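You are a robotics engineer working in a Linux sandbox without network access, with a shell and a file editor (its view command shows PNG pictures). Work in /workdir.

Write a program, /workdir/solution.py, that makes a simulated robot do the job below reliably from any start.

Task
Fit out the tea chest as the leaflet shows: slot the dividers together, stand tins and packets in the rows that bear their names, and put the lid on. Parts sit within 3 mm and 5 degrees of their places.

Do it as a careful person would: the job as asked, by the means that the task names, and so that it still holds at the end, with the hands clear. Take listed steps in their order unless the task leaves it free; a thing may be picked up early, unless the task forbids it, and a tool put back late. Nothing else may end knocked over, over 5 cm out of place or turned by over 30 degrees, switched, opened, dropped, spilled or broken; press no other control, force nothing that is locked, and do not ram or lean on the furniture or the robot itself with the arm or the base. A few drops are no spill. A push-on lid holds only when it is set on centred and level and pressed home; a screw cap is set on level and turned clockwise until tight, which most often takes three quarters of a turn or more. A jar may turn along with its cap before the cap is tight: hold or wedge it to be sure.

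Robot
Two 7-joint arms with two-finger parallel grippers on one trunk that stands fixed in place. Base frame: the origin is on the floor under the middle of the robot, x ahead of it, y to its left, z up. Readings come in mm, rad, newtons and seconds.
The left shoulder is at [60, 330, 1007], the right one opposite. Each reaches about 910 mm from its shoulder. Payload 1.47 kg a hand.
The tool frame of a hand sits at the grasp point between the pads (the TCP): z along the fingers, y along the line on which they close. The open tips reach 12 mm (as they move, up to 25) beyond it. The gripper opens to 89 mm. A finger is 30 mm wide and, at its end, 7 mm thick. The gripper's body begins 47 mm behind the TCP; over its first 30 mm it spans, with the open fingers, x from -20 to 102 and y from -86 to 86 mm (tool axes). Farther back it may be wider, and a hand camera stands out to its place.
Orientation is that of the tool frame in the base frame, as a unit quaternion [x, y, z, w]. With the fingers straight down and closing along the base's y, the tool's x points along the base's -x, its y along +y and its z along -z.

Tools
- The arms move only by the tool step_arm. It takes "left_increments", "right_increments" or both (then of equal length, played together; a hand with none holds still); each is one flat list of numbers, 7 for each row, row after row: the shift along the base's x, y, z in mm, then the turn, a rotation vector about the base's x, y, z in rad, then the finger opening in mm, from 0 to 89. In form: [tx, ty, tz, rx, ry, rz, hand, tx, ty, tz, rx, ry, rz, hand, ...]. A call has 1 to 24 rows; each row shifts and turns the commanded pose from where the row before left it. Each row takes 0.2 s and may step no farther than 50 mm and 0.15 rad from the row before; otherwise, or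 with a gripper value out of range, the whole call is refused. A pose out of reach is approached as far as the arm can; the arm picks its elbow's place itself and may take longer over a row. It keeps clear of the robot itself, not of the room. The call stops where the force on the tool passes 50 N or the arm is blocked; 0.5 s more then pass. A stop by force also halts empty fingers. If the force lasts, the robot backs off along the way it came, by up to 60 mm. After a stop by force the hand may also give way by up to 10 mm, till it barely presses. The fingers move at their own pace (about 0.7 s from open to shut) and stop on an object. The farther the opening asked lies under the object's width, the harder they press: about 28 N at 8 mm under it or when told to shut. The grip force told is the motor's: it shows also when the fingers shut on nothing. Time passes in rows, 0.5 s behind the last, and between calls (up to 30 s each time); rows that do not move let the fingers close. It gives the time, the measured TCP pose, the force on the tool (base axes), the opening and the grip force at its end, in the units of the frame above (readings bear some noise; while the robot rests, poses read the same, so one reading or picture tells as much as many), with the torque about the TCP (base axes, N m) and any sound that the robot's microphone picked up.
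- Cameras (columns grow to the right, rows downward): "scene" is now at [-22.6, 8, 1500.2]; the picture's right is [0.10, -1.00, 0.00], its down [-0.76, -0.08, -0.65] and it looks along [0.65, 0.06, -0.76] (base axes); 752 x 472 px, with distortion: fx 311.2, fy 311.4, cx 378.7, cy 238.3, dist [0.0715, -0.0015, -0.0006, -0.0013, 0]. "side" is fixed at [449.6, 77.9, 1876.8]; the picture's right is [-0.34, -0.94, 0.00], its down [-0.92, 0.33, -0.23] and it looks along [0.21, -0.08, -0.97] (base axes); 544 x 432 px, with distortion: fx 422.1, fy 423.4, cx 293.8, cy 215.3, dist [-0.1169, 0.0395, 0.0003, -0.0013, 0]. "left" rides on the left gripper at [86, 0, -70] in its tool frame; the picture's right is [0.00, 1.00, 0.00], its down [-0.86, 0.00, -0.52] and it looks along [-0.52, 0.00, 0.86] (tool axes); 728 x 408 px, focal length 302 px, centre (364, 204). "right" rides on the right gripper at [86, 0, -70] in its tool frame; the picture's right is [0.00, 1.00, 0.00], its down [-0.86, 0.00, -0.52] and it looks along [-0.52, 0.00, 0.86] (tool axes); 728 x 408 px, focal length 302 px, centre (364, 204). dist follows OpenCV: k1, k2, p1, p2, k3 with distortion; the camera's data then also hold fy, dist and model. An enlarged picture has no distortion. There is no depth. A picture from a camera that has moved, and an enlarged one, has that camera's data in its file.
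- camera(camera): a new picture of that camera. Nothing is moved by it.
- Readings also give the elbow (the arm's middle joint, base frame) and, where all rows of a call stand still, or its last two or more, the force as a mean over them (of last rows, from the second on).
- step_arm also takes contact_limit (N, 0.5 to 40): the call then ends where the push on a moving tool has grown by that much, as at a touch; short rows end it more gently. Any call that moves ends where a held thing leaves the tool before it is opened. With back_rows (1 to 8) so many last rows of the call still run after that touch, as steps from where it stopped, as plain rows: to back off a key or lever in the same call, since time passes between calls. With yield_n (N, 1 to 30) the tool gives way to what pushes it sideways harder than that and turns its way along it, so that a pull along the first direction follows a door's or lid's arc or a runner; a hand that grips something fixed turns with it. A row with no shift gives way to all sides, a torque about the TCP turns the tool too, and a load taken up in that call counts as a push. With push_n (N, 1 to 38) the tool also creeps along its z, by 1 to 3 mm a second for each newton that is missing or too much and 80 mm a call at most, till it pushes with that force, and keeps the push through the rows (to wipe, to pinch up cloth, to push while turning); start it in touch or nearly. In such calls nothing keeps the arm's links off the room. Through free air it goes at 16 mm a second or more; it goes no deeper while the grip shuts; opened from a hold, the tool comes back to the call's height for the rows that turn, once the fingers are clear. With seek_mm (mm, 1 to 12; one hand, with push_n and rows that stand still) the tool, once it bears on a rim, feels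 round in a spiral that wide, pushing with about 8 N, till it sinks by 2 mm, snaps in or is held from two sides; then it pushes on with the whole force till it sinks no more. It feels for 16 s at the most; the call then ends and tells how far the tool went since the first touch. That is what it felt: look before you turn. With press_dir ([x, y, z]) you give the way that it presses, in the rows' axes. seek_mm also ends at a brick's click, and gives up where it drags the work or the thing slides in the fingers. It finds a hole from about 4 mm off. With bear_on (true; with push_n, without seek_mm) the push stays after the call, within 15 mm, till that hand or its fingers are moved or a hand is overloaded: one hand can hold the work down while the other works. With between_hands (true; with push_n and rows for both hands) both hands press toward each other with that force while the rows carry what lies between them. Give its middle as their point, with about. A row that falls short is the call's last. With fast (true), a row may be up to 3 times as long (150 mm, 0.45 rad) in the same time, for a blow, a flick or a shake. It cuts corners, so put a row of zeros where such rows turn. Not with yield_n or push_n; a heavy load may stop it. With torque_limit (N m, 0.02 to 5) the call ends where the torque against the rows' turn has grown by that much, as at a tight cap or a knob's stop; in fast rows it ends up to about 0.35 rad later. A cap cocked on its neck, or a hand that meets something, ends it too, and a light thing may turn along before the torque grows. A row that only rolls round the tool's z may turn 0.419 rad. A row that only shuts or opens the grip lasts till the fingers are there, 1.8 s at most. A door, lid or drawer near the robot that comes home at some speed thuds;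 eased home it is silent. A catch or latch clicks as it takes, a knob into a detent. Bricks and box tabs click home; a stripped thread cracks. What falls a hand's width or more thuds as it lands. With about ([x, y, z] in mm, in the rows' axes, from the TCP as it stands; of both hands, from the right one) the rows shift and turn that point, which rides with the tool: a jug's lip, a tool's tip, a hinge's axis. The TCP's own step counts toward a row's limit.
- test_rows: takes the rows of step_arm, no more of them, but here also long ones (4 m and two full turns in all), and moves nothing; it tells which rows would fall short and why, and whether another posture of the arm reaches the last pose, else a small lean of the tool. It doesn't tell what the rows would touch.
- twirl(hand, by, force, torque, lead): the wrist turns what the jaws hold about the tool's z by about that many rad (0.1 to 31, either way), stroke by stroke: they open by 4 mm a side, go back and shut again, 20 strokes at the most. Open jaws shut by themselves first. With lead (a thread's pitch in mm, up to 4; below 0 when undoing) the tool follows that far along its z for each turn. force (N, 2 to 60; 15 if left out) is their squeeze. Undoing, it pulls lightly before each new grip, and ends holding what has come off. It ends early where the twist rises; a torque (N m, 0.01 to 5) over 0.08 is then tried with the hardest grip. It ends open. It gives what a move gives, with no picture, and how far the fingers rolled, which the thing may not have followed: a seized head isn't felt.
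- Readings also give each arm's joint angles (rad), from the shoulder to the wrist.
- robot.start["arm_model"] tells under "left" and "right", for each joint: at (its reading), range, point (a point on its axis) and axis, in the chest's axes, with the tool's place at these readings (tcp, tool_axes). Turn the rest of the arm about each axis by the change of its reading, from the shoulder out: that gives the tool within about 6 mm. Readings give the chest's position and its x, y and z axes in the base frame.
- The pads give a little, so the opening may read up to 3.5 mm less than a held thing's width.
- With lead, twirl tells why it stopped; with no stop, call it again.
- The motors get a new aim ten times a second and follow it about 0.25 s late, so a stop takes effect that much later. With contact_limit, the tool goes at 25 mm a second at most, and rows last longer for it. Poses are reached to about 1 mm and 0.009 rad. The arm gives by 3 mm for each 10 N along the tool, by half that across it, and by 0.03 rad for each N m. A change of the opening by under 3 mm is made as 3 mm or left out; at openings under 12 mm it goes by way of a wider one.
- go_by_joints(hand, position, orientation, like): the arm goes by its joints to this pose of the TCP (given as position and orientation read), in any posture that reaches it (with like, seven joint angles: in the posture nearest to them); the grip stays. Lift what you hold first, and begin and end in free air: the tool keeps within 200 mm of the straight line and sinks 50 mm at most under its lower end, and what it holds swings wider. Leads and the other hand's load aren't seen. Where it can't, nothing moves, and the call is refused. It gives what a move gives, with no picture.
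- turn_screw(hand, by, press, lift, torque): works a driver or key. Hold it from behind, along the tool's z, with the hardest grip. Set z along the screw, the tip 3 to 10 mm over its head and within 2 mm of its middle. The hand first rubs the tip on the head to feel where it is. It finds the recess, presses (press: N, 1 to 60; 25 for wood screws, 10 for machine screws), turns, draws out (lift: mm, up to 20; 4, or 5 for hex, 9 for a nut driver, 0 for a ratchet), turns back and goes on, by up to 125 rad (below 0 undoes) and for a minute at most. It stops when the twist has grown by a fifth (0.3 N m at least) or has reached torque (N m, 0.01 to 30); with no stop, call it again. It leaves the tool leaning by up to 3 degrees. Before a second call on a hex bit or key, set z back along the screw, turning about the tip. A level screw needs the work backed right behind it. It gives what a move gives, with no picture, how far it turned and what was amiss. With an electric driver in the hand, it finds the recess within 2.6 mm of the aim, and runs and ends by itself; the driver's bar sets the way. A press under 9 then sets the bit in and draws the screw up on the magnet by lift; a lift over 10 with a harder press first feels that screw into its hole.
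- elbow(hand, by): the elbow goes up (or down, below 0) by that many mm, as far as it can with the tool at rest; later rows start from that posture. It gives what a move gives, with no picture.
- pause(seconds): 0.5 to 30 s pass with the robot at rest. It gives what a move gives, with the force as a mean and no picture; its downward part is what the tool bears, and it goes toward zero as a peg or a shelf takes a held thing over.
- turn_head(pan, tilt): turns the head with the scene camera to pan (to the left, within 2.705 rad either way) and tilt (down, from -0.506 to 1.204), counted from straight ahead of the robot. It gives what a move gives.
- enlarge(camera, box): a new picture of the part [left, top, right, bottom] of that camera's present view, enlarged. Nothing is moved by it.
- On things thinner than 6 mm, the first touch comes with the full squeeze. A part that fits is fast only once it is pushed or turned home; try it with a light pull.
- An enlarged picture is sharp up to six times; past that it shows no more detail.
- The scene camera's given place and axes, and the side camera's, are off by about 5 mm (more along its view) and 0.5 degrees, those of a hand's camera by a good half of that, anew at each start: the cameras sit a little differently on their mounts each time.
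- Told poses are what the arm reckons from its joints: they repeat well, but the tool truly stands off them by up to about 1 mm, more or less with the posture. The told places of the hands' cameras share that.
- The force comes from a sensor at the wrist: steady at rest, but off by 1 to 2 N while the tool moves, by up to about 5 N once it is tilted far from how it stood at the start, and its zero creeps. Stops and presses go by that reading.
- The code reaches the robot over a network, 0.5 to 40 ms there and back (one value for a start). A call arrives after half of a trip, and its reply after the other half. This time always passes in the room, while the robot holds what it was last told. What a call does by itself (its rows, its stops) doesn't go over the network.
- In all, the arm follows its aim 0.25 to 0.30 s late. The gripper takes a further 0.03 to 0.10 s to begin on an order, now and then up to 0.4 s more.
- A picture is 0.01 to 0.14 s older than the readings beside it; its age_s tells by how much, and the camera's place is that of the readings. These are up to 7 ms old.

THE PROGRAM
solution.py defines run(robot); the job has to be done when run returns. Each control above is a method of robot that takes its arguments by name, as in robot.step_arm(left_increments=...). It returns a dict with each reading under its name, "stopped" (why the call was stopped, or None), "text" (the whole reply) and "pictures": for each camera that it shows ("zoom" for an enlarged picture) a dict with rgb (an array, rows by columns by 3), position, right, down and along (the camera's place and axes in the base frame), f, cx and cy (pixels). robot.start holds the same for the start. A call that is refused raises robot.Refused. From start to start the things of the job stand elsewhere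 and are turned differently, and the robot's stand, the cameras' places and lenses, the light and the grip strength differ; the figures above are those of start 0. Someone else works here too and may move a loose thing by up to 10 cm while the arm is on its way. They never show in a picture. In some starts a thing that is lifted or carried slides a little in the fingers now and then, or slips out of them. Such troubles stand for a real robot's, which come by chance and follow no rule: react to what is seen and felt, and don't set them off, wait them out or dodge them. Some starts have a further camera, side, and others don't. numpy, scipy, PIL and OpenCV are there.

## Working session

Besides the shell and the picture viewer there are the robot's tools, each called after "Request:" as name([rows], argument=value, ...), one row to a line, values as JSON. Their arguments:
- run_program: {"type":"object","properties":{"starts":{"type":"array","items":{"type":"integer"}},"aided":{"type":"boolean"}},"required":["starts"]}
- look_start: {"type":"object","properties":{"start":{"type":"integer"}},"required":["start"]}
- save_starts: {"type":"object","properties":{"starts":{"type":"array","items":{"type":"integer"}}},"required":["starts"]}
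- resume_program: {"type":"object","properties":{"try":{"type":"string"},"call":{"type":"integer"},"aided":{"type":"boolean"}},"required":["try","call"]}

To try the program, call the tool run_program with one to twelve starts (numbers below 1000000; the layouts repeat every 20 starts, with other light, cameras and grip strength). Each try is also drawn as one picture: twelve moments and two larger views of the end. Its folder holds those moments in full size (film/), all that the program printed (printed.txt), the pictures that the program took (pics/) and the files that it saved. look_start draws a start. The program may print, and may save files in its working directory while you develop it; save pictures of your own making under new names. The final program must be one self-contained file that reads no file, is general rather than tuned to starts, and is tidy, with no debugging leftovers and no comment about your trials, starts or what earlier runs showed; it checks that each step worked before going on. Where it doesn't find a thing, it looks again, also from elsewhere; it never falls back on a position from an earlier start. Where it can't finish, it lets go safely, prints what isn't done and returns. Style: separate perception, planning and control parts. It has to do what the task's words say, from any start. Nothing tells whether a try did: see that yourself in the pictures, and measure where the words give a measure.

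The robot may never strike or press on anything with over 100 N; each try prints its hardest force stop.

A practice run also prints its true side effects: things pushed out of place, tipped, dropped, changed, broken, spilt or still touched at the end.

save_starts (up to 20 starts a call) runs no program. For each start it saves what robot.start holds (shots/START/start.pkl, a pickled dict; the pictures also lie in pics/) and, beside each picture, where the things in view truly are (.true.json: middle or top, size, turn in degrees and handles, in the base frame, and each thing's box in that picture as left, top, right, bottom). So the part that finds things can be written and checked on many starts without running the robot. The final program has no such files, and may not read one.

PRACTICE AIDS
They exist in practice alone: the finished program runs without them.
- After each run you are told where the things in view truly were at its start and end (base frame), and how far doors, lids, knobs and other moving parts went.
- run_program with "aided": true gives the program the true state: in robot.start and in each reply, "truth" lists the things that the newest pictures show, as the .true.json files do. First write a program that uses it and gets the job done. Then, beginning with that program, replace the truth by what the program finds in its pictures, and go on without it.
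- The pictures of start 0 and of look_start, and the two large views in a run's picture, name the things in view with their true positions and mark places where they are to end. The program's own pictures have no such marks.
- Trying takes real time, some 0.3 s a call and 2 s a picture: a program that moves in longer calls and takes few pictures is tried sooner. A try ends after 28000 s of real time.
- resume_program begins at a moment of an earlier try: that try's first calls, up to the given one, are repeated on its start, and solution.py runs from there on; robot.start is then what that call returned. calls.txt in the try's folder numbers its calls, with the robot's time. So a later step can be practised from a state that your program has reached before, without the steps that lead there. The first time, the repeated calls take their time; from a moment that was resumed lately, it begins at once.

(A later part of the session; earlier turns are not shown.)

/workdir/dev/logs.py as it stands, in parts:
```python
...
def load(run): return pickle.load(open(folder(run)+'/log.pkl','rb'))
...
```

Request:
run_program(starts=[144,146,147,148,149,150], aided=true)

```text
start 144: the program ran to its end; ended at 866 s after 513 calls; force stops 0; side effects: none; picture: runs/030_start144/film.png
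truly, at the start (base frame, mm): milk tin middle [769.0, -160.0, 752.0], turned -90.0 degrees; milk tin middle [684.0, -312.0, 752.0], turned -90.0 degrees; milk tin middle [599.0, -160.0, 752.0], turned -90.0 degrees; cocoa tin middle [769.0, -236.0, 754.0], turned -90.0 degrees; cocoa tin middle [684.0, -388.0, 754.0], turned -90.0 degrees; cocoa tin middle [599.0, -236.0, 754.0], turned -90.0 degrees; tea packet middle [769.0, -312.0, 753.0], turned -90.0 degrees; tea packet middle [684.0, -160.0, 753.0], turned -90.0 degrees; tea packet middle [599.0, -312.0, 753.0], turned -90.0 degrees; sugar packet middle [769.0, -388.0, 753.0], turned -90.0 degrees; sugar packet middle [684.0, -236.0, 753.0], turned -90.0 degrees; sugar packet middle [599.0, -388.0, 753.0], turned -90.0 degrees; long divider middle [819.0, 40.0, 742.0], turned -90.0 degrees; long divider middle [859.0, 40.0, 742.0], turned -90.0 degrees; short divider middle [558.0, 345.0, 742.0], turned -90.0 degrees; short divider middle [594.0, 345.0, 742.0], turned -90.0 degrees
truly, at the end (base frame, mm): milk tin middle [669.0, 139.0, 760.0], turned -90.0 degrees; milk tin middle [603.0, 140.0, 760.0], turned -89.0 degrees; milk tin middle [735.0, 139.0, 760.0], turned -90.0 degrees; cocoa tin middle [735.0, 72.0, 762.0], turned -90.0 degrees; cocoa tin middle [604.0, 73.0, 762.0], turned -89.0 degrees; cocoa tin middle [668.0, 73.0, 762.0], turned -89.0 degrees; tea packet middle [603.0, 7.0, 761.0], turned -90.0 degrees; tea packet middle [736.0, 7.0, 761.0], turned -90.0 degrees; tea packet middle [669.0, 7.0, 761.0], turned -90.0 degrees; sugar packet middle [604.0, -60.0, 761.0], turned -90.0 degrees; sugar packet middle [736.0, -59.0, 761.0], turned -90.0 degrees; sugar packet middle [669.0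, -60.0, 761.0], turned -90.0 degrees; long divider middle [636.0, 40.0, 750.0], turned -90.0 degrees; long divider middle [702.0, 40.0, 750.0], turned -90.0 degrees; short divider middle [669.0, 40.0, 750.0], turned -179.0 degrees; short divider middle [670.0, -26.0, 750.0], turned 180.0 degrees
Looking again: the sugar packet is not where it was.
The tea chest is fitted out.
calls 514 pics 104 cpu 132 sim 866.1

start 146: the program ran to its end; ended at 953 s after 546 calls; force stops 0; side effects: none; picture: runs/030_start146/film.png
truly, at the start (base frame, mm): milk tin middle [769.0, -160.0, 752.0], turned -90.0 degrees; milk tin middle [684.0, -312.0, 752.0], turned -90.0 degrees; milk tin middle [599.0, -160.0, 752.0], turned -90.0 degrees; cocoa tin middle [769.0, -236.0, 754.0], turned -90.0 degrees; cocoa tin middle [684.0, -388.0, 754.0], turned -90.0 degrees; cocoa tin middle [599.0, -236.0, 754.0], turned -90.0 degrees; tea packet middle [769.0, -312.0, 753.0], turned -90.0 degrees; tea packet middle [684.0, -160.0, 753.0], turned -90.0 degrees; tea packet middle [599.0, -312.0, 753.0], turned -90.0 degrees; sugar packet middle [769.0, -388.0, 753.0], turned -90.0 degrees; sugar packet middle [684.0, -236.0, 753.0], turned -90.0 degrees; sugar packet middle [599.0, -388.0, 753.0], turned -90.0 degrees; long divider middle [819.0, 40.0, 742.0], turned -90.0 degrees; long divider middle [859.0, 40.0, 742.0], turned -90.0 degrees; short divider middle [558.0, 345.0, 742.0], turned -90.0 degrees; short divider middle [594.0, 345.0, 742.0], turned -90.0 degrees
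truly, at the end (base frame, mm): milk tin middle [669.0, 139.0, 760.0], turned -89.0 degrees; milk tin middle [603.0, 139.0, 760.0], turned -90.0 degrees; milk tin middle [735.0, 139.0, 760.0], turned -91.0 degrees; cocoa tin middle [737.0, 74.0, 762.0], turned -90.0 degrees; cocoa tin middle [603.0, 73.0, 762.0], turned -96.0 degrees; cocoa tin middle [669.0, 73.0, 762.0], turned -91.0 degrees; tea packet middle [604.0, 7.0, 761.0], turned -90.0 degrees; tea packet middle [736.0, 6.0, 761.0], turned -90.0 degrees; tea packet middle [670.0, 7.0, 761.0], turned -90.0 degrees; sugar packet middle [603.0, -60.0, 761.0], turned -90.0 degrees; sugar packet middle [734.0, -59.0, 761.0], turned -90.0 degrees; sugar packet middle [670.0, -59.0, 761.0], turned -90.0 degrees; long divider middle [636.0, 40.0, 750.0], turned -90.0 degrees; long divider middle [702.0, 40.0, 750.0], turned -90.0 degrees; short divider middle [670.0, 40.0, 750.0], turned -180.0 degrees; short divider middle [669.0, -27.0, 750.0], turned -180.0 degrees
Looking again: the long divider slipped out of the fingers.
Looking again: the tea packet is not where it was.
The tea chest is fitted out.
calls 547 pics 115 cpu 214 sim 953.4

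start 147: the program ran to its end; ended at 794 s after 497 calls; force stops 0; side effects: none; picture: runs/030_start147/film.png
truly, at the start (base frame, mm): milk tin middle [769.0, -160.0, 752.0], turned -90.0 degrees; milk tin middle [684.0, -312.0, 752.0], turned -90.0 degrees; milk tin middle [599.0, -160.0, 752.0], turned -90.0 degrees; cocoa tin middle [769.0, -236.0, 754.0], turned -90.0 degrees; cocoa tin middle [684.0, -388.0, 754.0], turned -90.0 degrees; cocoa tin middle [599.0, -236.0, 754.0], turned -90.0 degrees; tea packet middle [769.0, -312.0, 753.0], turned -90.0 degrees; tea packet middle [684.0, -160.0, 753.0], turned -90.0 degrees; tea packet middle [599.0, -312.0, 753.0], turned -90.0 degrees; sugar packet middle [769.0, -388.0, 753.0], turned -90.0 degrees; sugar packet middle [684.0, -236.0, 753.0], turned -90.0 degrees; sugar packet middle [599.0, -388.0, 753.0], turned -90.0 degrees; long divider middle [819.0, 40.0, 742.0], turned -90.0 degrees; long divider middle [859.0, 40.0, 742.0], turned -90.0 degrees; short divider middle [558.0, 345.0, 742.0], turned -90.0 degrees; short divider middle [594.0, 345.0, 742.0], turned -90.0 degrees
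truly, at the end (base frame, mm): milk tin middle [670.0, 139.0, 760.0], turned -90.0 degrees; milk tin middle [605.0, 139.0, 760.0], turned -90.0 degrees; milk tin middle [736.0, 138.0, 760.0], turned -90.0 degrees; cocoa tin middle [737.0, 72.0, 762.0], turned -90.0 degrees; cocoa tin middle [604.0, 73.0, 762.0], turned -91.0 degrees; cocoa tin middle [670.0, 72.0, 762.0], turned -90.0 degrees; tea packet middle [604.0, 6.0, 761.0], turned -90.0 degrees; tea packet middle [736.0, 7.0, 761.0], turned -90.0 degrees; tea packet middle [669.0, 6.0, 761.0], turned -90.0 degrees; sugar packet middle [604.0, -60.0, 761.0], turned -90.0 degrees; sugar packet middle [736.0, -60.0, 761.0], turned -90.0 degrees; sugar packet middle [670.0, -59.0, 761.0], turned -90.0 degrees; long divider middle [637.0, 39.0, 750.0], turned -90.0 degrees; long divider middle [703.0, 40.0, 750.0], turned -90.0 degrees; short divider middle [670.0, 40.0, 750.0], turned -180.0 degrees; short divider middle [670.0, -27.0, 750.0], turned -180.0 degrees
The tea chest is fitted out.
calls 498 pics 94 cpu 93 sim 794.4

start 148: the program ran to its end; ended at 999 s after 582 calls; force stops 0; side effects: none; picture: runs/030_start148/film.png
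truly, at the start (base frame, mm): milk tin middle [769.0, -160.0, 752.0], turned -90.0 degrees; milk tin middle [684.0, -312.0, 752.0], turned -90.0 degrees; milk tin middle [599.0, -160.0, 752.0], turned -90.0 degrees; cocoa tin middle [769.0, -236.0, 754.0], turned -90.0 degrees; cocoa tin middle [684.0, -388.0, 754.0], turned -90.0 degrees; cocoa tin middle [599.0, -236.0, 754.0], turned -90.0 degrees; tea packet middle [769.0, -312.0, 753.0], turned -90.0 degrees; tea packet middle [684.0, -160.0, 753.0], turned -90.0 degrees; tea packet middle [599.0, -312.0, 753.0], turned -90.0 degrees; sugar packet middle [769.0, -388.0, 753.0], turned -90.0 degrees; sugar packet middle [684.0, -236.0, 753.0], turned -90.0 degrees; sugar packet middle [599.0, -388.0, 753.0], turned -90.0 degrees; long divider middle [819.0, 40.0, 742.0], turned -90.0 degrees; long divider middle [859.0, 40.0, 742.0], turned -90.0 degrees; short divider middle [558.0, 345.0, 742.0], turned -90.0 degrees; short divider middle [594.0, 345.0, 742.0], turned -90.0 degrees
truly, at the end (base frame, mm): milk tin middle [670.0, 139.0, 760.0], turned -90.0 degrees; milk tin middle [604.0, 139.0, 760.0], turned -90.0 degrees; milk tin middle [736.0, 138.0, 760.0], turned -89.0 degrees; cocoa tin middle [737.0, 73.0, 762.0], turned -89.0 degrees; cocoa tin middle [604.0, 74.0, 762.0], turned -90.0 degrees; cocoa tin middle [670.0, 73.0, 762.0], turned -90.0 degrees; tea packet middle [603.0, 7.0, 761.0], turned -90.0 degrees; tea packet middle [736.0, 8.0, 761.0], turned -89.0 degrees; tea packet middle [671.0, 6.0, 761.0], turned -90.0 degrees; sugar packet middle [604.0, -58.0, 761.0], turned -90.0 degrees; sugar packet middle [736.0, -60.0, 761.0], turned -90.0 degrees; sugar packet middle [670.0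, -59.0, 761.0], turned -91.0 degrees; long divider middle [637.0, 40.0, 750.0], turned -90.0 degrees; long divider middle [703.0, 40.0, 750.0], turned -90.0 degrees; short divider middle [670.0, 40.0, 750.0], turned 180.0 degrees; short divider middle [670.0, 106.0, 750.0], turned 0.0 degrees
Looking again: the short divider slipped out of the fingers.
Looking again: the short divider slipped out of the fingers.
Looking again: the left arm stopped: stopped in row 1 (left hand): the held thing left the tool; the commanded pose is now the measured one.
The tea chest is fitted out.
calls 583 pics 119 cpu 217 sim 999.2

start 149: the program ran to its end; ended at 846 s after 519 calls; force stops 0; side effects: none; picture: runs/030_start149/film.png
truly, at the start (base frame, mm): milk tin middle [769.0, -160.0, 752.0], turned -90.0 degrees; milk tin middle [684.0, -312.0, 752.0], turned -90.0 degrees; milk tin middle [599.0, -160.0, 752.0], turned -90.0 degrees; cocoa tin middle [769.0, -236.0, 754.0], turned -90.0 degrees; cocoa tin middle [684.0, -388.0, 754.0], turned -90.0 degrees; cocoa tin middle [599.0, -236.0, 754.0], turned -90.0 degrees; tea packet middle [769.0, -312.0, 753.0], turned -90.0 degrees; tea packet middle [684.0, -160.0, 753.0], turned -90.0 degrees; tea packet middle [599.0, -312.0, 753.0], turned -90.0 degrees; sugar packet middle [769.0, -388.0, 753.0], turned -90.0 degrees; sugar packet middle [684.0, -236.0, 753.0], turned -90.0 degrees; sugar packet middle [599.0, -388.0, 753.0], turned -90.0 degrees; long divider middle [819.0, 40.0, 742.0], turned -90.0 degrees; long divider middle [859.0, 40.0, 742.0], turned -90.0 degrees; short divider middle [558.0, 345.0, 742.0], turned -90.0 degrees; short divider middle [594.0, 345.0, 742.0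], turned -90.0 degrees
truly, at the end (base frame, mm): milk tin middle [669.0, 139.0, 760.0], turned -89.0 degrees; milk tin middle [604.0, 139.0, 760.0], turned -90.0 degrees; milk tin middle [735.0, 138.0, 760.0], turned -90.0 degrees; cocoa tin middle [671.0, 73.0, 762.0], turned -90.0 degrees; cocoa tin middle [604.0, 72.0, 762.0], turned -91.0 degrees; cocoa tin middle [736.0, 73.0, 762.0], turned -90.0 degrees; tea packet middle [604.0, 6.0, 761.0], turned -90.0 degrees; tea packet middle [736.0, 7.0, 761.0], turned -90.0 degrees; tea packet middle [670.0, 6.0, 761.0], turned -91.0 degrees; sugar packet middle [603.0, -60.0, 761.0], turned -90.0 degrees; sugar packet middle [736.0, -60.0, 761.0], turned -90.0 degrees; sugar packet middle [669.0, -60.0, 761.0], turned -90.0 degrees; long divider middle [637.0, 39.0, 750.0], turned -90.0 degrees; long divider middle [703.0, 39.0, 750.0], turned -90.0 degrees; short divider middle [669.0, 39.0, 750.0], turned -180.0 degrees; short divider middle [670.0, -27.0, 750.0], turned 180.0 degrees
Looking again: the cocoa tin slipped out of the fingers.
Looking again: the right arm stopped: stopped in row 1 (right hand): the held thing left the tool; the commanded pose is now the measured one.
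The tea chest is fitted out.
calls 520 pics 104 cpu 113 sim 846.0

start 150: the program ran to its end; ended at 911 s after 531 calls; force stops 0; side effects: none; picture: runs/030_start150/film.png
truly, at the start (base frame, mm): milk tin middle [769.0, -160.0, 752.0], turned -90.0 degrees; milk tin middle [684.0, -312.0, 752.0], turned -90.0 degrees; milk tin middle [599.0, -160.0, 752.0], turned -90.0 degrees; cocoa tin middle [769.0, -236.0, 754.0], turned -90.0 degrees; cocoa tin middle [684.0, -388.0, 754.0], turned -90.0 degrees; cocoa tin middle [599.0, -236.0, 754.0], turned -90.0 degrees; tea packet middle [769.0, -312.0, 753.0], turned -90.0 degrees; tea packet middle [684.0, -160.0, 753.0], turned -90.0 degrees; tea packet middle [599.0, -312.0, 753.0], turned -90.0 degrees; sugar packet middle [769.0, -388.0, 753.0], turned -90.0 degrees; sugar packet middle [684.0, -236.0, 753.0], turned -90.0 degrees; sugar packet middle [599.0, -388.0, 753.0], turned -90.0 degrees; long divider middle [819.0, 40.0, 742.0], turned -90.0 degrees; long divider middle [859.0, 40.0, 742.0], turned -90.0 degrees; short divider middle [558.0, 345.0, 742.0], turned -90.0 degrees; short divider middle [594.0, 345.0, 742.0], turned -90.0 degrees
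truly, at the end (base frame, mm): milk tin middle [662.0, 161.0, 760.0], turned -87.0 degrees; milk tin middle [596.0, 158.0, 760.0], turned -87.0 degrees; milk tin middle [727.0, 163.0, 760.0], turned -87.0 degrees; cocoa tin middle [665.0, 94.0, 762.0], turned -88.0 degrees; cocoa tin middle [599.0, 92.0, 762.0], turned -88.0 degrees; cocoa tin middle [731.0, 98.0, 762.0], turned -88.0 degrees; tea packet middle [602.0, 26.0, 761.0], turned -87.0 degrees; tea packet middle [733.0, 32.0, 761.0], turned -88.0 degrees; tea packet middle [668.0, 29.0, 761.0], turned -87.0 degrees; sugar packet middle [605.0, -40.0, 761.0], turned -88.0 degrees; sugar packet middle [737.0, -34.0, 761.0], turned -87.0 degrees; sugar packet middle [671.0, -37.0, 761.0], turned -87.0 degrees; long divider middle [633.0, 60.0, 750.0], turned -88.0 degrees; long divider middle [699.0, 63.0, 750.0], turned -88.0 degrees; short divider middle [666.0, 62.0, 750.0], turned -177.0 degrees; short divider middle [669.0, -5.0, 750.0], turned -177.0 degrees
Looking again: the cocoa tin catches on something.
The tea chest is fitted out.
calls 532 pics 104 cpu 141 sim 911.1
```

```bash
cd /workdir; for s in 150 149 148 146; do echo == $s; ./ev 030_start$s 3; done; echo; for r in runs/030_*; do echo $r $(grep TOUCH $r/notes.txt | grep load | awk '{print $1, $4}' | grep -v "n4$" | tr '\n' ' '); done
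```

```text
== 150
[321] TROUBLE the cocoa tin catches on something
[344] FOUND cocoa tin [769 -234 753] yaw 3 up [0 0] | [-0 0 0] yaw -90 tilt 0
[344] FOUND tea packet [742 -113 752] yaw 19 up [0 0] | [-0 -0 0] yaw -71 tilt 0
[344] PLAN cocoa tin [599 -236 753] yaw -0 up [0 0] right cost 18 w 47 op 64 toolz [40 -0 -91] -> place [730 97 761] yaw 2 up [-0 -0]
[359] FILLED cocoa tin misfit 0.35
== 149
[317] TROUBLE the cocoa tin slipped out of the fingers
[318] TROUBLE the right arm stopped: stopped in row 1 (right hand): the held thing left the tool; the commanded pose is now the measured one
[335] FOUND cocoa tin [766 -244 753] yaw -0 up [0 0] | [0 0 0] yaw -90 tilt 0
[335] PLAN cocoa tin [598 -236 753] yaw -0 up [0 0] right cost 15 w 47 op 64 toolz [35 -0 -93] -> place [734 72 761] yaw -0 up [-0 0]
[352] FILLED cocoa tin misfit 0.19
== 148
[136] TROUBLE the short divider slipped out of the fingers
[155] FOUND short divider [577 340 740] yaw 90 up [-88 -0] Z 0.02 | [-0 -0 0] yaw -89 tilt 90
[155] PLAN short divider [630 345 742] yaw -89 up [0 0] left cost 8 w 6 op 14 toolz [-0 17 -98] -> place [670 -25 750] yaw -179 up [0 0]
[165] TROUBLE the short divider slipped out of the fingers
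[166] TROUBLE the left arm stopped: stopped in row 1 (left hand): the held thing left the tool; the commanded pose is now the measured one
[183] FOUND short divider [630 344 742] yaw 90 up [0 0] | [-53 -4 -1] yaw -89 tilt 90
[183] PLAN short divider [630 344 742] yaw 90 up [0 0] left cost 8 w 6 op 14 toolz [0 -17 -98] -> place [670 -25 750] yaw -179 up [-0 0]
[234] FILLED short divider misfit 0.14
[283] PLAN short divider [577 340 740] yaw 90 up [-88 -0] Z 0.02 left cost 2 w 28 op 44 toolz [-1 -14 -99 ] -> rescue [599 40 862] yaw 180 up [0 -45]
[344] FILLED short divider misfit 0.33
[344] PLAN milk tin [601 -160 752] yaw 0 up [0 0] left cost 21 w 47 op 64 toolz [10 0 -99] -> place [737 139 760] yaw 0 up [-0 0]
== 146
[83] TROUBLE the long divider slipped out of the fingers
[102] FOUND long divider [862 37 747] yaw -92 up [-1 -2] | [0 1 0] yaw -92 tilt 3
[102] PLAN long divider [862 37 747] yaw -92 up [-1 -2] left cost 39 w 6 op 22 toolz [56 -16 -80] -> place [701 38 749] yaw -90 up [0 -0]
[152] FILLED long divider misfit 0.34
[391] TROUBLE the tea packet is not where it was
[408] FOUND tea packet [642 -143 752] yaw -14 up [0 0] | [0 0 0] yaw -104 tilt 0
[408] PLAN tea packet [642 -143 752] yaw -14 up [0 0] right cost 8 w 44 op 61 toolz [20 -5 -97] -> place [735 5 760] yaw -0 up [0 -0]
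[423] FILLED tea packet misfit 0.38

runs/030_start144 [307] n5 [322] n5 [354] n5 [448] n5
runs/030_start146 [324] n5 [352] n5 [362] n15 [435] n5 [450] n5 [482] n5 [499] n5
runs/030_start147 [312] n5 [327] n5 [341] n5 [355] n5 [371] n5 [404] n5 [452] n5
runs/030_start148 [405] n5 [485] n5 [501] n5 [517] n5 [533] n5
runs/030_start149 [274] n5 [349] n5 [379] n5 [412] n5 [428] n5 [442] n5 [456] n5 [472] n5
runs/030_start150 [292] n5 [317] n13 [319] n12 [321] n12 [324] n9 [372] n5 [404] n5 [421] n5 [483] n5
```

```bash
cd /workdir; ./nt 030_start150 310 329 | grep -v "n9 0\|n3 0"; echo; ./nt 030_start146 352 368; echo; ./nt 030_start149 313 319;  python3 - <<'E'
import pickle,numpy as np
np.set_printoptions(precision=1,suppress=True,linewidth=200)
log=pickle.load(open('/workdir/runs/030_start150/log.pkl','rb'))
for i in range(315,327):
    l=log[i]; r=l[2]; print(i,l[0],r['stopped'],[(t['name'][:5],t['centre'],t['tilt']) for t in r['truth'] if t['name'][:4] in('long',) or t['name'][:3] in('coc','tea') and t['centre'][1]>-240 and t['centre'][0]>660])
E
```

```text
[310] track chest n1 0.72 [670.7 40.3 727.7] yaw 0.1 up [0. -0.] d [0.3 -0. -0. ] [0. -0. 0.] 
[310] track milk t n1 0.72 [604.7 139.9 759.9] yaw 0.1 up [-0. 0.] d [0.1 0.7 0.2] [-0. -0. 0.] | [-0.7 0.1 0.1] yaw -90.0 tilt 0
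[310] FILLED milk tin misfit 0.23
[310] PLAN cocoa tin [770.1 -236.1 753.7] yaw -0.0 up [0. 0.] right cost 15 w 47.0 op 64 toolz [35.8 -0. -93.4] -> place [736.6 73.4 761.7] yaw 0.1 up [0. -0.] cpu 60
[311] r t464 n14 [162.4 -375.4 -8.1] -> [765.9 -236. 811.1] F [0.2 0.1 0.1] op 64.0 
[312] track cocoa n1 0.82 [769.3 -236. 753.7] yaw -0.0 up [0. 0.] d [-0.8 0.1 0. ] [-0. 0. -0.] | [-0.3 0. 0.3] yaw -90.0 tilt 0
[312] approach True
[313] r t466 n1 [-0.2 -0. 0.6] -> [765.9 -235.8 812.3] F [-0.2 0.6 0.3] op 64.0 
[314] r t467 n6 [-0.2 -0.2 -27.2] -> [766.1 -235.7 785.5] F [0.4 0.5 0.3] op 64.0 
[315] r t469 n1 [0. 0. 0.] -> [766.3 -235.6 785.8] F [0.3 -0.2 0.7] op 46.9 
[316] r t470 n2 [0. 0. 44.] -> [765.8 -236.1 829. ] F [-0.2 -0.1 -0.9] op 46.9 [768.7 -236.5 796.9] yaw -0.2 up [0.1 -0. ] | [-0.7 0.5 0.1] yaw -90.0 tilt 0
[317] r t474 n13 [-32.2 310. 2.7] -> [758.6 -164.1 830.3] F [0.1 0.1 -0.6] op 46.9 TOUCH [761.6 -164.5 798.2] yaw -0.3 up [-0. -0.2] | [-0.6 0.5 0.8] yaw -90.0 tilt 0
[318] r t475 n1 [0. 0. 8.] -> [758.5 -164.7 837.8] F [-0.3 0.1 -0.4] op 46.9 [761.5 -165.1 805.7] yaw -0.3 up [-0. -0.2] | [-0.5 0.1 0.3] yaw -90.0 tilt 0
[319] r t476 n12 [-24.9 238.6 -6.1] -> [757.9 -157. 838.5] F [0. -2.2 0.6] op 46.9 TOUCH [761. -157.6 806.4] yaw -0.5 up [-0.1 0.3] | [0. 0.6 0.6] yaw -90.0 tilt 0
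[320] r t477 n1 [0. 0. 1.2] -> [757.8 -157.2 838.9] F [-0.2 -1.5 0.4] op 46.9 [760.9 -157.6 806.8] yaw 0.0 up [-0.1 -0.1] | [0.1 0.6 0.2] yaw -90.0 tilt 0
[321] r t480 n12 [-24.2 231.1 -7.2] -> [757.9 -123.9 848. ] F [0. -1.7 1.5] op 46.9 TOUCH [761.4 -124.7 816. ] yaw -0.7 up [-0.8 0.6] | [-0.4 0.7 0. ] yaw -90.0 tilt 1
[321] TROUBLE the cocoa tin catches on something
[322] r t480 n1 [0. 0. 0.] -> [757.8 -124. 847.9] F [-0.2 -1.8 1.5] op 46.9 [761.3 -124.9 815.9] yaw -0.7 up [-0.8 0.7] | [-0.3 0.9 0.1] yaw -90.0 tilt 1
[323] r t486 n5 [8.5 -111.6 -48.1] -> [766.3 -234.8 798.9] F [-0.7 0.4 -0.3] op 46.9 [769.2 -235.2 766.8] yaw -0.1 up [0.1 -0. ] | [-0.2 0.2 0.2] yaw -90.0 tilt 0
[324] r t488 n9 [0. 0. -21.1] -> [767.3 -234.6 785.7] F [-0.1 -0.4 0.5] op 46.9 TOUCH [770.3 -235.1 753.6] yaw -0.1 up [0. 0.1] | [-0.3 1.1 0.4] yaw -90.0 tilt 0
[325] r t489 n1 [0. 0. -2.] -> [766.5 -234.7 785.7] F [-0.4 -0.4 3.4] op 46.9 [769.5 -235.1 753.6] yaw -0.1 up [0. 0.] | [-0.5 1.1 0.4] yaw -90.0 tilt 0
[326] r t490 n1 [0. 0. 0.] -> [766.5 -234.6 783.6] F [0.3 -0.8 0.2] op 54.8 
[327] r t491 n3 [-0.8 -0.1 35.7] -> [765.6 -234.8 819. ] F [0.7 -0.8 0.6] op 54.8 
[327] put_down None
[328] r t494 n5 [-43.9 -5.9 88.7] -> [721.7 -241.4 907.3] F [0.5 -0.4 0.2] op 54.8 
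[329] SURVEY

[352] r t563 n5 [0. -0.3 -8.2] -> [731.8 73.8 793.9] F [0.3 -0.2 -0.1] op 46.8 TOUCH [735.9 73.3 763.1] yaw -0.1 up [-0.1 -0. ] | [1.1 0.7 -0.1] yaw -90.0 tilt 2
[353] r t564 n1 [0. 0. 0.] -> [731.9 73.6 793.7] F [0.2 0.2 -0.3] op 54.0 
[354] r t565 n3 [0. 0. 33.6] -> [731.3 73.3 827.3] F [0.2 -0.6 -0.3] op 54.0 
[355] track chest n1 0.71 [669.5 39.9 728.6] yaw -0.2 up [0. -0.] d [0.1 -0.1 1.1] [0. -0. -0.] 
[355] track cocoa n1 0.84 [736.9 73.3 762.9] yaw -0.2 up [0. 0.] d [1.3 0.5 0.2] [-0. 0. -0.] | [0.1 0.7 -0.9] yaw -90.0 tilt 0
[355] FILLED cocoa tin misfit 0.47
[355] PLAN cocoa tin [597.8 -236.9 753.5] yaw 0.0 up [0. 0.] right cost 0 w 47.0 op 64 toolz [10.5 0. -99.5] -> place [669.7 72.9 762.6] yaw -0.2 up [0. -0.] cpu 141
[356] r t569 n12 [-133.9 -310.2 -18.5] -> [597.8 -237. 808.8] F [0.2 -0.1 -0.1] op 64.0 
[357] track cocoa n1 0.90 [598.9 -236.5 753.6] yaw 0.0 up [-0. 0.] d [1. 0.4 0.1] [-0. -0. 0.] | [0.1 0.5 0.4] yaw -90.0 tilt 0
[357] approach True
[358] r t570 n1 [0.6 0.5 0.1] -> [597.8 -236.7 808.7] F [0.2 0. 0. ] op 64.0 
[359] r t572 n6 [0.6 0.2 -26.2] -> [598.7 -236.7 782.5] F [0.1 0. -0.4] op 64.0 
[360] r t573 n1 [0. 0. 0.] -> [599.1 -236.7 782.7] F [0.7 -0.4 0.9] op 46.8 
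[361] r t575 n2 [0. 0. 48.] -> [598.4 -236.9 830. ] F [0. -0.1 -0.6] op 46.8 [598.1 -236.8 800.9] yaw 0.1 up [0.1 0.1] | [-0.1 -0.2 0.1] yaw -90.0 tilt 0
[362] r t579 n15 [71.5 309.6 -0.2] -> [617. -158.8 831.2] F [-0.6 -1.1 0.4] op 46.8 TOUCH [616.8 -158.7 802.1] yaw 0.1 up [-0. 0.1] | [0.2 -0.3 0.9] yaw -90.0 tilt 0
[363] r t580 n1 [0. 0. 18.6] -> [616.4 -158.8 848.5] F [-0.1 0. -0.3] op 46.8 [616.2 -158.7 819.4] yaw 0.1 up [-0. 0.1] | [-0.2 -0.3 0.6] yaw -90.0 tilt 0
[364] r t591 n12 [53.5 231.5 -18.7] -> [669.7 73.4 831. ] F [-0.2 -0.1 0.1] op 46.8 [669.5 73.6 801.9] yaw -0.4 up [-0. -0.] | [0.5 -0.6 0.1] yaw -91.0 tilt 0
[365] track chest n1 0.71 [669.4 39.6 728.2] yaw -0.1 up [0. -0.] d [-0.1 -0.4 0.7] [-0. -0. 0.] 
[365] track cocoa n1 0.90 [670.2 72.9 802.5] yaw -0.4 up [-0.5 0.1] d [0.7 0.7 -0.6] [-0.1 0.5 -0.1] | [-0.2 0.1 -0.5] yaw -91.0 tilt 0
[366] r t592 n1 [-0.4 -0.4 -6.3] -> [670. 73.2 825. ] F [-0.2 0.5 -0.1] op 46.8 [670.3 72.7 796.5] yaw 0.1 up [-0.2 0.1] | [-0.3 0.3 -0.5] yaw -90.0 tilt 0
[367] r t594 n6 [-0.7 -0.2 -29.3] -> [669.1 73.3 795.1] F [0.1 0.1 0.3] op 46.8 [669.4 73. 766.6] yaw -0.4 up [-0.1 -0.4] | [-0.4 -0. 0.4] yaw -91.0 tilt 0
[368] r t595 n1 [0.2 -0.3 0.6] -> [668.9 73.1 795.1] F [-0.3 0.1 -0.1] op 46.8 [669.2 72.5 766.6] yaw 0.1 up [-0.1 0.2] | [-0.2 0.5 0.4] yaw -90.0 tilt 0

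[313] r t456 n1 [-0.8 -0.5 -0.8] -> [764.7 -238.3 811.1] F [-0.3 0. 0. ] op 64.0 
[314] r t457 n6 [-0.9 1. -25.9] -> [763.4 -236.4 785.7] F [-0.1 0. 0.2] op 64.0 
[315] r t458 n1 [0.4 -0.9 -0.5] -> [763.3 -237.3 785.9] F [-0.2 0. -0.1] op 64.0 
[316] r t459 n1 [0. 0. 0.] -> [763.4 -237.3 786.1] F [0. -0.1 0.6] op 46.8 
[317] TROUBLE the cocoa tin slipped out of the fingers
[318] TROUBLE the right arm stopped: stopped in row 1 (right hand): the held thing left the tool; the commanded pose is now the measured one
[319] r t462 n5 [-39. -5.1 78.6] -> [724.7 -242.8 907.8] F [-0.1 -0.3 0.1] op 32.8 
315 step_arm None [('cocoa', [769.0, -235.0, 754.0], 0), ('tea p', [741.0, -148.0, 753.0], 0), ('long ', [637.0, 40.0, 750.0], 0), ('long ', [703.0, 40.0, 750.0], 0)]
316 step_arm None [('cocoa', [768.0, -236.0, 797.0], 0), ('tea p', [741.0, -148.0, 753.0], 0), ('long ', [637.0, 40.0, 750.0], 0), ('long ', [703.0, 40.0, 750.0], 0)]
317 step_arm stopped in row 4 (right hand): the force on the tool changed by as much as was asked; the commanded pose now lies on the row's line, as far along as the tool got [('cocoa', [761.0, -164.0, 799.0], 0), ('tea p', [735.0, -128.0, 759.0], 20), ('long ', [637.0, 40.0, 750.0], 0), ('long ', [703.0, 40.0, 750.0], 0)]
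318 step_arm None [('cocoa', [761.0, -165.0, 806.0], 0), ('tea p', [735.0, -130.0, 757.0], 13), ('long ', [637.0, 40.0, 750.0], 0), ('long ', [703.0, 40.0, 750.0], 0)]
319 step_arm stopped in row 1 (right hand): the force on the tool changed by as much as was asked; the commanded pose now lies on the row's line, as far along as the tool got [('cocoa', [761.0, -157.0, 807.0], 0), ('tea p', [733.0, -126.0, 760.0], 27), ('long ', [637.0, 40.0, 750.0], 0), ('long ', [703.0, 40.0, 750.0], 0)]
320 step_arm None [('cocoa', [761.0, -157.0, 807.0], 0), ('tea p', [733.0, -126.0, 761.0], 28), ('long ', [637.0, 40.0, 750.0], 0), ('long ', [703.0, 40.0, 750.0], 0)]
321 step_arm stopped in row 3 (right hand): the force on the tool changed by as much as was asked; the commanded pose now lies on the row's line, as far along as the tool got [('cocoa', [761.0, -124.0, 816.0], 1), ('tea p', [735.0, -99.0, 766.0], 43), ('long ', [633.0, 60.0, 750.0], 0), ('long ', [699.0, 63.0, 750.0], 0)]
322 step_arm None [('cocoa', [761.0, -124.0, 816.0], 1), ('tea p', [735.0, -99.0, 766.0], 43), ('long ', [633.0, 60.0, 750.0], 0), ('long ', [699.0, 63.0, 750.0], 0)]
323 step_arm None [('cocoa', [769.0, -235.0, 767.0], 0), ('tea p', [742.0, -114.0, 753.0], 0), ('long ', [633.0, 60.0, 750.0], 0), ('long ', [699.0, 63.0, 750.0], 0)]
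324 step_arm stopped in row 9 (right hand): the force on the tool changed by as much as was asked; the commanded pose now lies on the row's line, as far along as the tool got [('cocoa', [770.0, -234.0, 754.0], 0), ('tea p', [742.0, -114.0, 753.0], 0), ('long ', [633.0, 60.0, 750.0], 0), ('long ', [699.0, 63.0, 750.0], 0)]
325 step_arm None [('cocoa', [769.0, -234.0, 754.0], 0), ('tea p', [742.0, -114.0, 753.0], 0), ('long ', [633.0, 60.0, 750.0], 0), ('long ', [699.0, 63.0, 750.0], 0)]
326 step_arm None [('cocoa', [769.0, -234.0, 754.0], 0), ('tea p', [742.0, -114.0, 753.0], 0), ('long ', [633.0, 60.0, 750.0], 0), ('long ', [699.0, 63.0, 750.0], 0)]
```

```bash
cd /workdir; ./nt 030_start146 370 392 | cut -c1-170; sed -n '/^def word_turn/,/^class World/p' src/40_world.py; grep -n "^MILK\|^GOODS\|^KIT\|^DIVIDERS\|^COCOA\|^TEA\|^SUGAR" -A2 src/20_shapes.py
```

```text
[370] r t597 n1 [0. 0. 0.] -> [669.6 72.9 790.7] F [0.1 0. 0.5] op 54.0 
[371] r t599 n3 [0. 0. 32.9] -> [669.2 72.8 823.7] F [-0.3 -0.6 0.2] op 54.0 
[372] track chest n1 0.70 [669.4 39.7 728.5] yaw -0.2 up [0. -0.] d [-0. 0.1 1.1] [-0. -0. -0.] 
[372] track cocoa n1 0.73 [669.7 72.8 762.8] yaw -0.2 up [-0. 0.] d [0.2 0.1 0.3] [-0. -0. 0.] | [-0.7 0.2 -0.8] yaw -91.0 tilt 0
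[372] FILLED cocoa tin misfit 0.11
[372] PLAN cocoa tin [682.5 -389.4 753.5] yaw -0.0 up [0. 0.] right cost 0 w 47.0 op 64 toolz [10.5 -0. -99.5] -> place [603.5 72.9 762.5] yaw -0.2 up [0. -0.] cpu 144
[373] r t604 n15 [12.9 -462.2 -14.9] -> [682.3 -389.6 808.4] F [-0.4 0. 0. ] op 64.0 
[374] track cocoa n1 0.89 [683.8 -388.5 753.6] yaw -0.0 up [-0. 0.] d [1.3 0.9 0.1] [-0. -0. -0.] | [0.2 0.5 0.4] yaw -90.0 tilt 0
[374] approach True
[375] r t605 n1 [1.1 1.1 0.5] -> [683. -388.5 809.2] F [0. -0.3 0.2] op 64.0 
[376] r t606 n6 [0.4 -0. -26.6] -> [684.5 -388.4 782.8] F [-0.1 0. 0.7] op 64.0 
[377] r t607 n1 [-1.1 -0.1 -0.2] -> [683.2 -388.3 783.1] F [0. -0.2 0.5] op 64.0 
[378] r t608 n1 [0. 0. 0.] -> [683.3 -388.5 782.6] F [-0.1 0.2 -0.3] op 46.8 
[379] r t610 n3 [0. 0. 60.] -> [682.7 -388.2 842.8] F [-0.2 0.1 -1.3] op 46.8 [683.2 -388.2 813.8] yaw 0.2 up [0.1 0. ] | [-0.2 0.2 1.2] yaw -90.0 tilt 0
[380] r t630 n21 [-79.7 461.1 -13.2] -> [603.3 73.8 829. ] F [-0.1 -0.2 -0.7] op 46.8 [604. 73.7 800. ] yaw -0.4 up [-0.5 0.1] | [-0. 0.3 1. ] yaw -91.0 tilt 1
[381] track chest n1 0.74 [669.3 38.9 727.8] yaw -0.2 up [0. -0.] d [-0.1 -0.8 0.3] [-0. -0. 0.] 
[381] track cocoa n1 0.90 [604.7 73.1 801.4] yaw -0.3 up [-0.7 0.1] d [0.8 0.7 -1.3] [-0. 0.3 -0.1] | [-0.7 0.9 -0.4] yaw -91.0 tilt 1
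[382] r t631 n1 [-1. -1. -5.6] -> [601.9 72.4 824.3] F [0.2 0.3 -0.8] op 46.8 [603. 71.8 796.7] yaw -0.2 up [-0.1 -0.2] | [-1. 0.2 -0.7] yaw -91.0 tilt 0
[383] r t633 n6 [0.4 0.4 -29.9] -> [603.3 72.9 793.9] F [-0.5 0.3 -1.2] op 46.8 [604.4 72.3 766.3] yaw -0.2 up [-0.1 -0.2] | [-0.4 0.7 -0.3] yaw -91.0 tilt 0
[384] r t634 n1 [-1. -0.1 0.5] -> [602.2 72.8 794.9] F [0.4 0.1 -1. ] op 46.8 [603.1 72. 767.3] yaw -0.1 up [0.4 0.4] | [-1.1 1. -1.3] yaw -96.0 tilt 1
[385] r t635 n1 [0.1 -0. -0.5] -> [602.3 72.9 793.7] F [0. -0.2 -1. ] op 46.8 [603.4 72.3 766.1] yaw -0.2 up [-0.1 -0.2] | [-0.4 0.7 -1.1] yaw -96.0 tilt 0
[386] r t636 n4 [0. -0.1 -7.3] -> [602.6 73.1 790.7] F [-0.1 -0.2 0.1] op 46.8 TOUCH [603.7 72.5 763.1] yaw -0.2 up [-0.1 -0.1] | [-0.7 0.5 -1.1] yaw -96.0 tilt 0
[387] r t637 n1 [0. 0. 0.] -> [602.5 73. 790.7] F [-0.1 -0.3 0. ] op 53.5 
[388] r t638 n3 [0. 0. 33.8] -> [601.6 72.8 823.9] F [0. 0.1 -0.5] op 53.5 
[389] track chest n1 0.76 [669.1 39. 727.4] yaw -0.2 up [0. -0.] d [-0.3 0.1 -0.1] [-0. -0. -0.] 
[389] track cocoa n1 0.80 [603.1 72.7 761.5] yaw -0.2 up [-0. -0.] d [-0.1 0.4 0.2] [0. -0. 0.] | [-0.1 0.3 0.5] yaw -96.0 tilt 0
[389] FILLED cocoa tin misfit 0.16
[389] PLAN tea packet [682.6 -161. 752.5] yaw -0.5 up [0. 0.] right cost 7 w 44.0 op 61 toolz [20.8 -0.2 -97.8] -> place [734.9 5.7 760.4] yaw -0.2 up [0. -0.] cpu 146
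[390] r t642 n10 [80.1 -233.8 -15.2] -> [682.2 -160.6 809.2] F [0.2 0. -0.1] op 60.8 
[391] track tea pa n1 0.02 [682.6 -161. 752.5] yaw -0.5 up [0. 0.] d [0. 0. 0.] [0. 0. 0.] | [-39.6 18. 0.5] yaw -104.0 tilt 0
[391] TROUBLE the tea packet is not where it was
[392] r t644 n5 [-43.4 -11.8 98.3] -> [638.3 -173. 908.1] F [-0.2 -0.1 -0.3] op 60.8 
def word_turn(view, thing):
    """By how much to turn a tin's or packet's frame so that the word on top runs along -y.

    Gives None where the word can't be read.
    """
    top = thing.pose @ Pose(thing.shape.half[2] * Z)
    ticks = np.linspace(18, -18, 73)
    x, y = np.meshgrid(ticks, ticks, indexing="ij")
    pixels = view.project(top(np.stack([x, y, 0 * x], -1)))
    if not view.inside(pixels).all() or angle(top.z, view.pose.p - top.p) > 60 * DEG:
        return None
    face = view.sample(view.image, pixels)
    ink = np.linalg.norm(face - cv2.medianBlur(np.uint8(face), 25), axis=2) * (np.hypot(x, y) < 17.5)
    word = np.zeros((60, 260), np.uint8)
    cv2.putText(word, thing.shape.name.split()[0].upper(), (8, 50), cv2.FONT_HERSHEY_SIMPLEX, 1.8, 255, 8)
    left, upper, width, height = cv2.boundingRect(word)
    word = word[upper:upper + height, left:left + width]
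    ink = np.minimum(ink, 0.75 * np.percentile(ink, 97))
    inked = np.argwhere(ink > 0.6 * ink.max()) - 36.0
    spread, directions = np.linalg.eigh(inked.T @ inked / len(inked))
    size = np.clip(np.rint(np.sqrt(spread[::-1]) * (3.5, 3.3)), 4, 72).astype(int)
    word = np.float32(cv2.resize(word, tuple(size), interpolation=cv2.INTER_AREA))

    def upright(degrees):
        return cv2.warpAffine(np.float32(ink), cv2.getRotationMatrix2D((36, 36), degrees, 1), (73, 73))

    # Level, a line of capitals has its sharpest top and bottom.
    slants = np.degrees(np.arctan2(*directions[:, 1])) + np.arange(-8, 8.1, 0.5)
    slant = max(slants, key=lambda degrees: (np.diff(upright(degrees).sum(1)) ** 2).sum())
    matches = {degrees: cv2.matchTemplate(upright(degrees), word, cv2.TM_CCOEFF_NORMED).max()
               for degrees in (slant, slant + 180)}
    degrees = max(matches, key=matches.get)
    if matches[degrees] < 0.4:
        return None
    return -DEG * (degrees if thing.shape.is_round else 90 * round(degrees / 90))


class World:
185:GOODS = (make_tin("milk tin", "blue", 48), make_tin("cocoa tin", "green", 52),
186-         make_packet("tea packet", "yellow"), make_packet("sugar packet", "red"))
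187:DIVIDERS = (LONG, SHORT)
188:KIT = {LID: 1, LONG: 2, SHORT: 3, **dict.fromkeys(GOODS, 3)}
189-
190-
```

```bash
cd /workdir; cat dev/t1.py; cat dev/t27.py
```

```text
import sys,time; sys.path.insert(0,'/workdir/dev')
from logs import *
import glob
exec(''.join(open(f).read() for f in sorted(glob.glob('/workdir/src/*.py'))))
np.set_printoptions(precision=2,suppress=True,linewidth=170)
def tool(st,h): return Pose(st[h+'_position'],Rotation.from_quat(st[h+'_orientation']).as_matrix())
def mkview(s,mounts):
    i,c,p,st=s
    return View(p,mounts[c],sum((arm_solids(h,tool(st,h),st[h+'_opening'],np.array(st[h+'_elbow'])) for h in SIDES),[]))
def overlay(v,things,allthings=None,scale=1,robot=False):
    im=cv2.resize(v.rgb,None,fx=scale,fy=scale,interpolation=cv2.INTER_CUBIC)
    if robot:
        m=np.isfinite(v.depth_map([]))[:v.size[1],:v.size[0]]; m=cv2.resize(m.astype(np.uint8),None,fx=scale,fy=scale)>0; im[m]=im[m]//2+np.uint8([0,0,100])
    for t in things:
        r=edge_residuals(v,t,allthings or things,1.0)
        if r is None: continue
        for u,w in zip(v.project(r[0]),r[3]): cv2.circle(im,tuple(((u*scale-.5)*16).astype(int)),12,(0,255,0) if w>0 else (255,0,255),-1,cv2.LINE_AA,4)
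    return im
def pp(p): return f'{p.p} r {turn_of(p.R)/DEG}'
SHAPES={s.name:s for s in (CHEST,HOLDER,*KIT)}
def restore(state):
    mounts={'scene':Mount(6,.6),'left':Mount(3,.35),'right':Mount(3,.35)}
    for k,g in state.get('gains',{}).items(): mounts[k].gains=np.float32(g)
    for k in mounts: mounts[k].value=state['mounts'][k]
    things=[]
    for n,p,R,h,*rest in state['things']:
        things.append(Thing(SHAPES[n],Pose(p,R))); things[-1].held=h; things[-1].seated=bool(rest and rest[0])
    W=World(things[0]); W.things=things; W.table=state.get('table',W.table); W.rows=GOODS; W.homes=[Thing(SHAPES[n],Pose(p,R)) for n,p,R in state.get('homes',[])]
    return W,mounts
# word_turn variants against truth for all goods
exec(open('/workdir/dev/t1.py').read())
import re, pickle, os
def cases(prefix):
    for f in sorted(glob.glob(f'/workdir/runs/{prefix}*')):
        run=f.split('/')[-1]; S=Shots(run)
        if run=='027_start136': continue
        for l in open(f+'/notes.txt'):
            m=re.match(r'\[(\d+)\]\s+track (milk t|cocoa|tea pa|sugar) +n1 ([\d.]+) \[([^\]]*)\] yaw (\S+) up \[([^\]]*)\] d.*\| true-est \[([^\]]*)\] yaw (\S+) tilt (\S+)',l)
            if m and float(m[3])>.5 and float(m[9])<8:
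                c=int(m[1]); W,mo=restore(S.log[c][2]['state']); p=np.array(m[4].split(),float); up=np.array(m[6].split(),float)*DEG
                shape=GOODS[['milk t','cocoa','tea pa','sugar'].index(m[2])]; t=Thing(shape,Pose(p,axes_from((up[0],up[1],1),turn(float(m[5])*DEG*Z)[:,0])))
                kind='held' if p[2]>785 else 'placed' if p[1]>-90 else 'start'
                if kind=='start' or kind=='held' and shape.is_round: yield run,c,mkview(S[c],mo),t,kind,float(m[8])+90-float(m[5])
src=open('/workdir/src/40_world.py').read(); src=src[src.index('def word_turn'):src.index('class World')]
V={'now':src}
for c in (0.75,0.6): V[f'clip{c}']=src.replace("    inked = np.argwhere(ink > 0.5 * np.percentile(ink, 97))",f"    ink = np.minimum(ink, {c} * np.percentile(ink, 97))\n    inked = np.argwhere(ink > {0.45/c if c>.7 else 0.6} * ink.max())")
F={}
for k,s in V.items(): exec(s); F[k]=word_turn
res={}
for run,c,v,t,kind,true in cases(sys.argv[1]):
    for k,f in F.items():
        r=f(v,t); res.setdefault((t.shape.name,kind,k),[]).append(np.nan if r is None else (r/DEG-true+180)%360-180)
for k,x in sorted(res.items()): x=np.array(x); print(k,len(x),'none',np.isnan(x).sum(),'gross',(abs(x)>20).sum(),'mean %.1f sd %.1f'%(np.nanmean(x[abs(x)<20]),np.nanstd(x[abs(x)<20])),'max %.1f'%abs(x[abs(x)<20]).max())
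```

```bash
cd /workdir; sed -e "s/if kind=='start' or kind=='held' and shape.is_round: yield/if kind=='placed': yield/" -e "/^for c in (0.75/d" dev/t27.py > dev/t29.py; time python3 dev/t29.py 026; python3 dev/t29.py 030
```

```text
('cocoa tin', 'placed', 'now') 30 none 0 gross 0 mean -0.2 sd 0.6 max 1.3
('milk tin', 'placed', 'now') 32 none 0 gross 0 mean -0.4 sd 0.5 max 1.9
('sugar packet', 'placed', 'now') 30 none 0 gross 0 mean -0.1 sd 0.3 max 0.7
('tea packet', 'placed', 'now') 30 none 0 gross 0 mean 0.1 sd 0.3 max 0.6
('cocoa tin', 'placed', 'now') 18 none 0 gross 0 mean 0.2 sd 0.5 max 1.0
('milk tin', 'placed', 'now') 18 none 0 gross 0 mean -0.1 sd 0.4 max 1.0
('sugar packet', 'placed', 'now') 18 none 0 gross 0 mean -0.1 sd 0.4 max 0.8
('tea packet', 'placed', 'now') 18 none 0 gross 0 mean -0.0 sd 0.4 max 0.7
real	0m6.842s
user	0m6.067s
sys	0m0.320s
```

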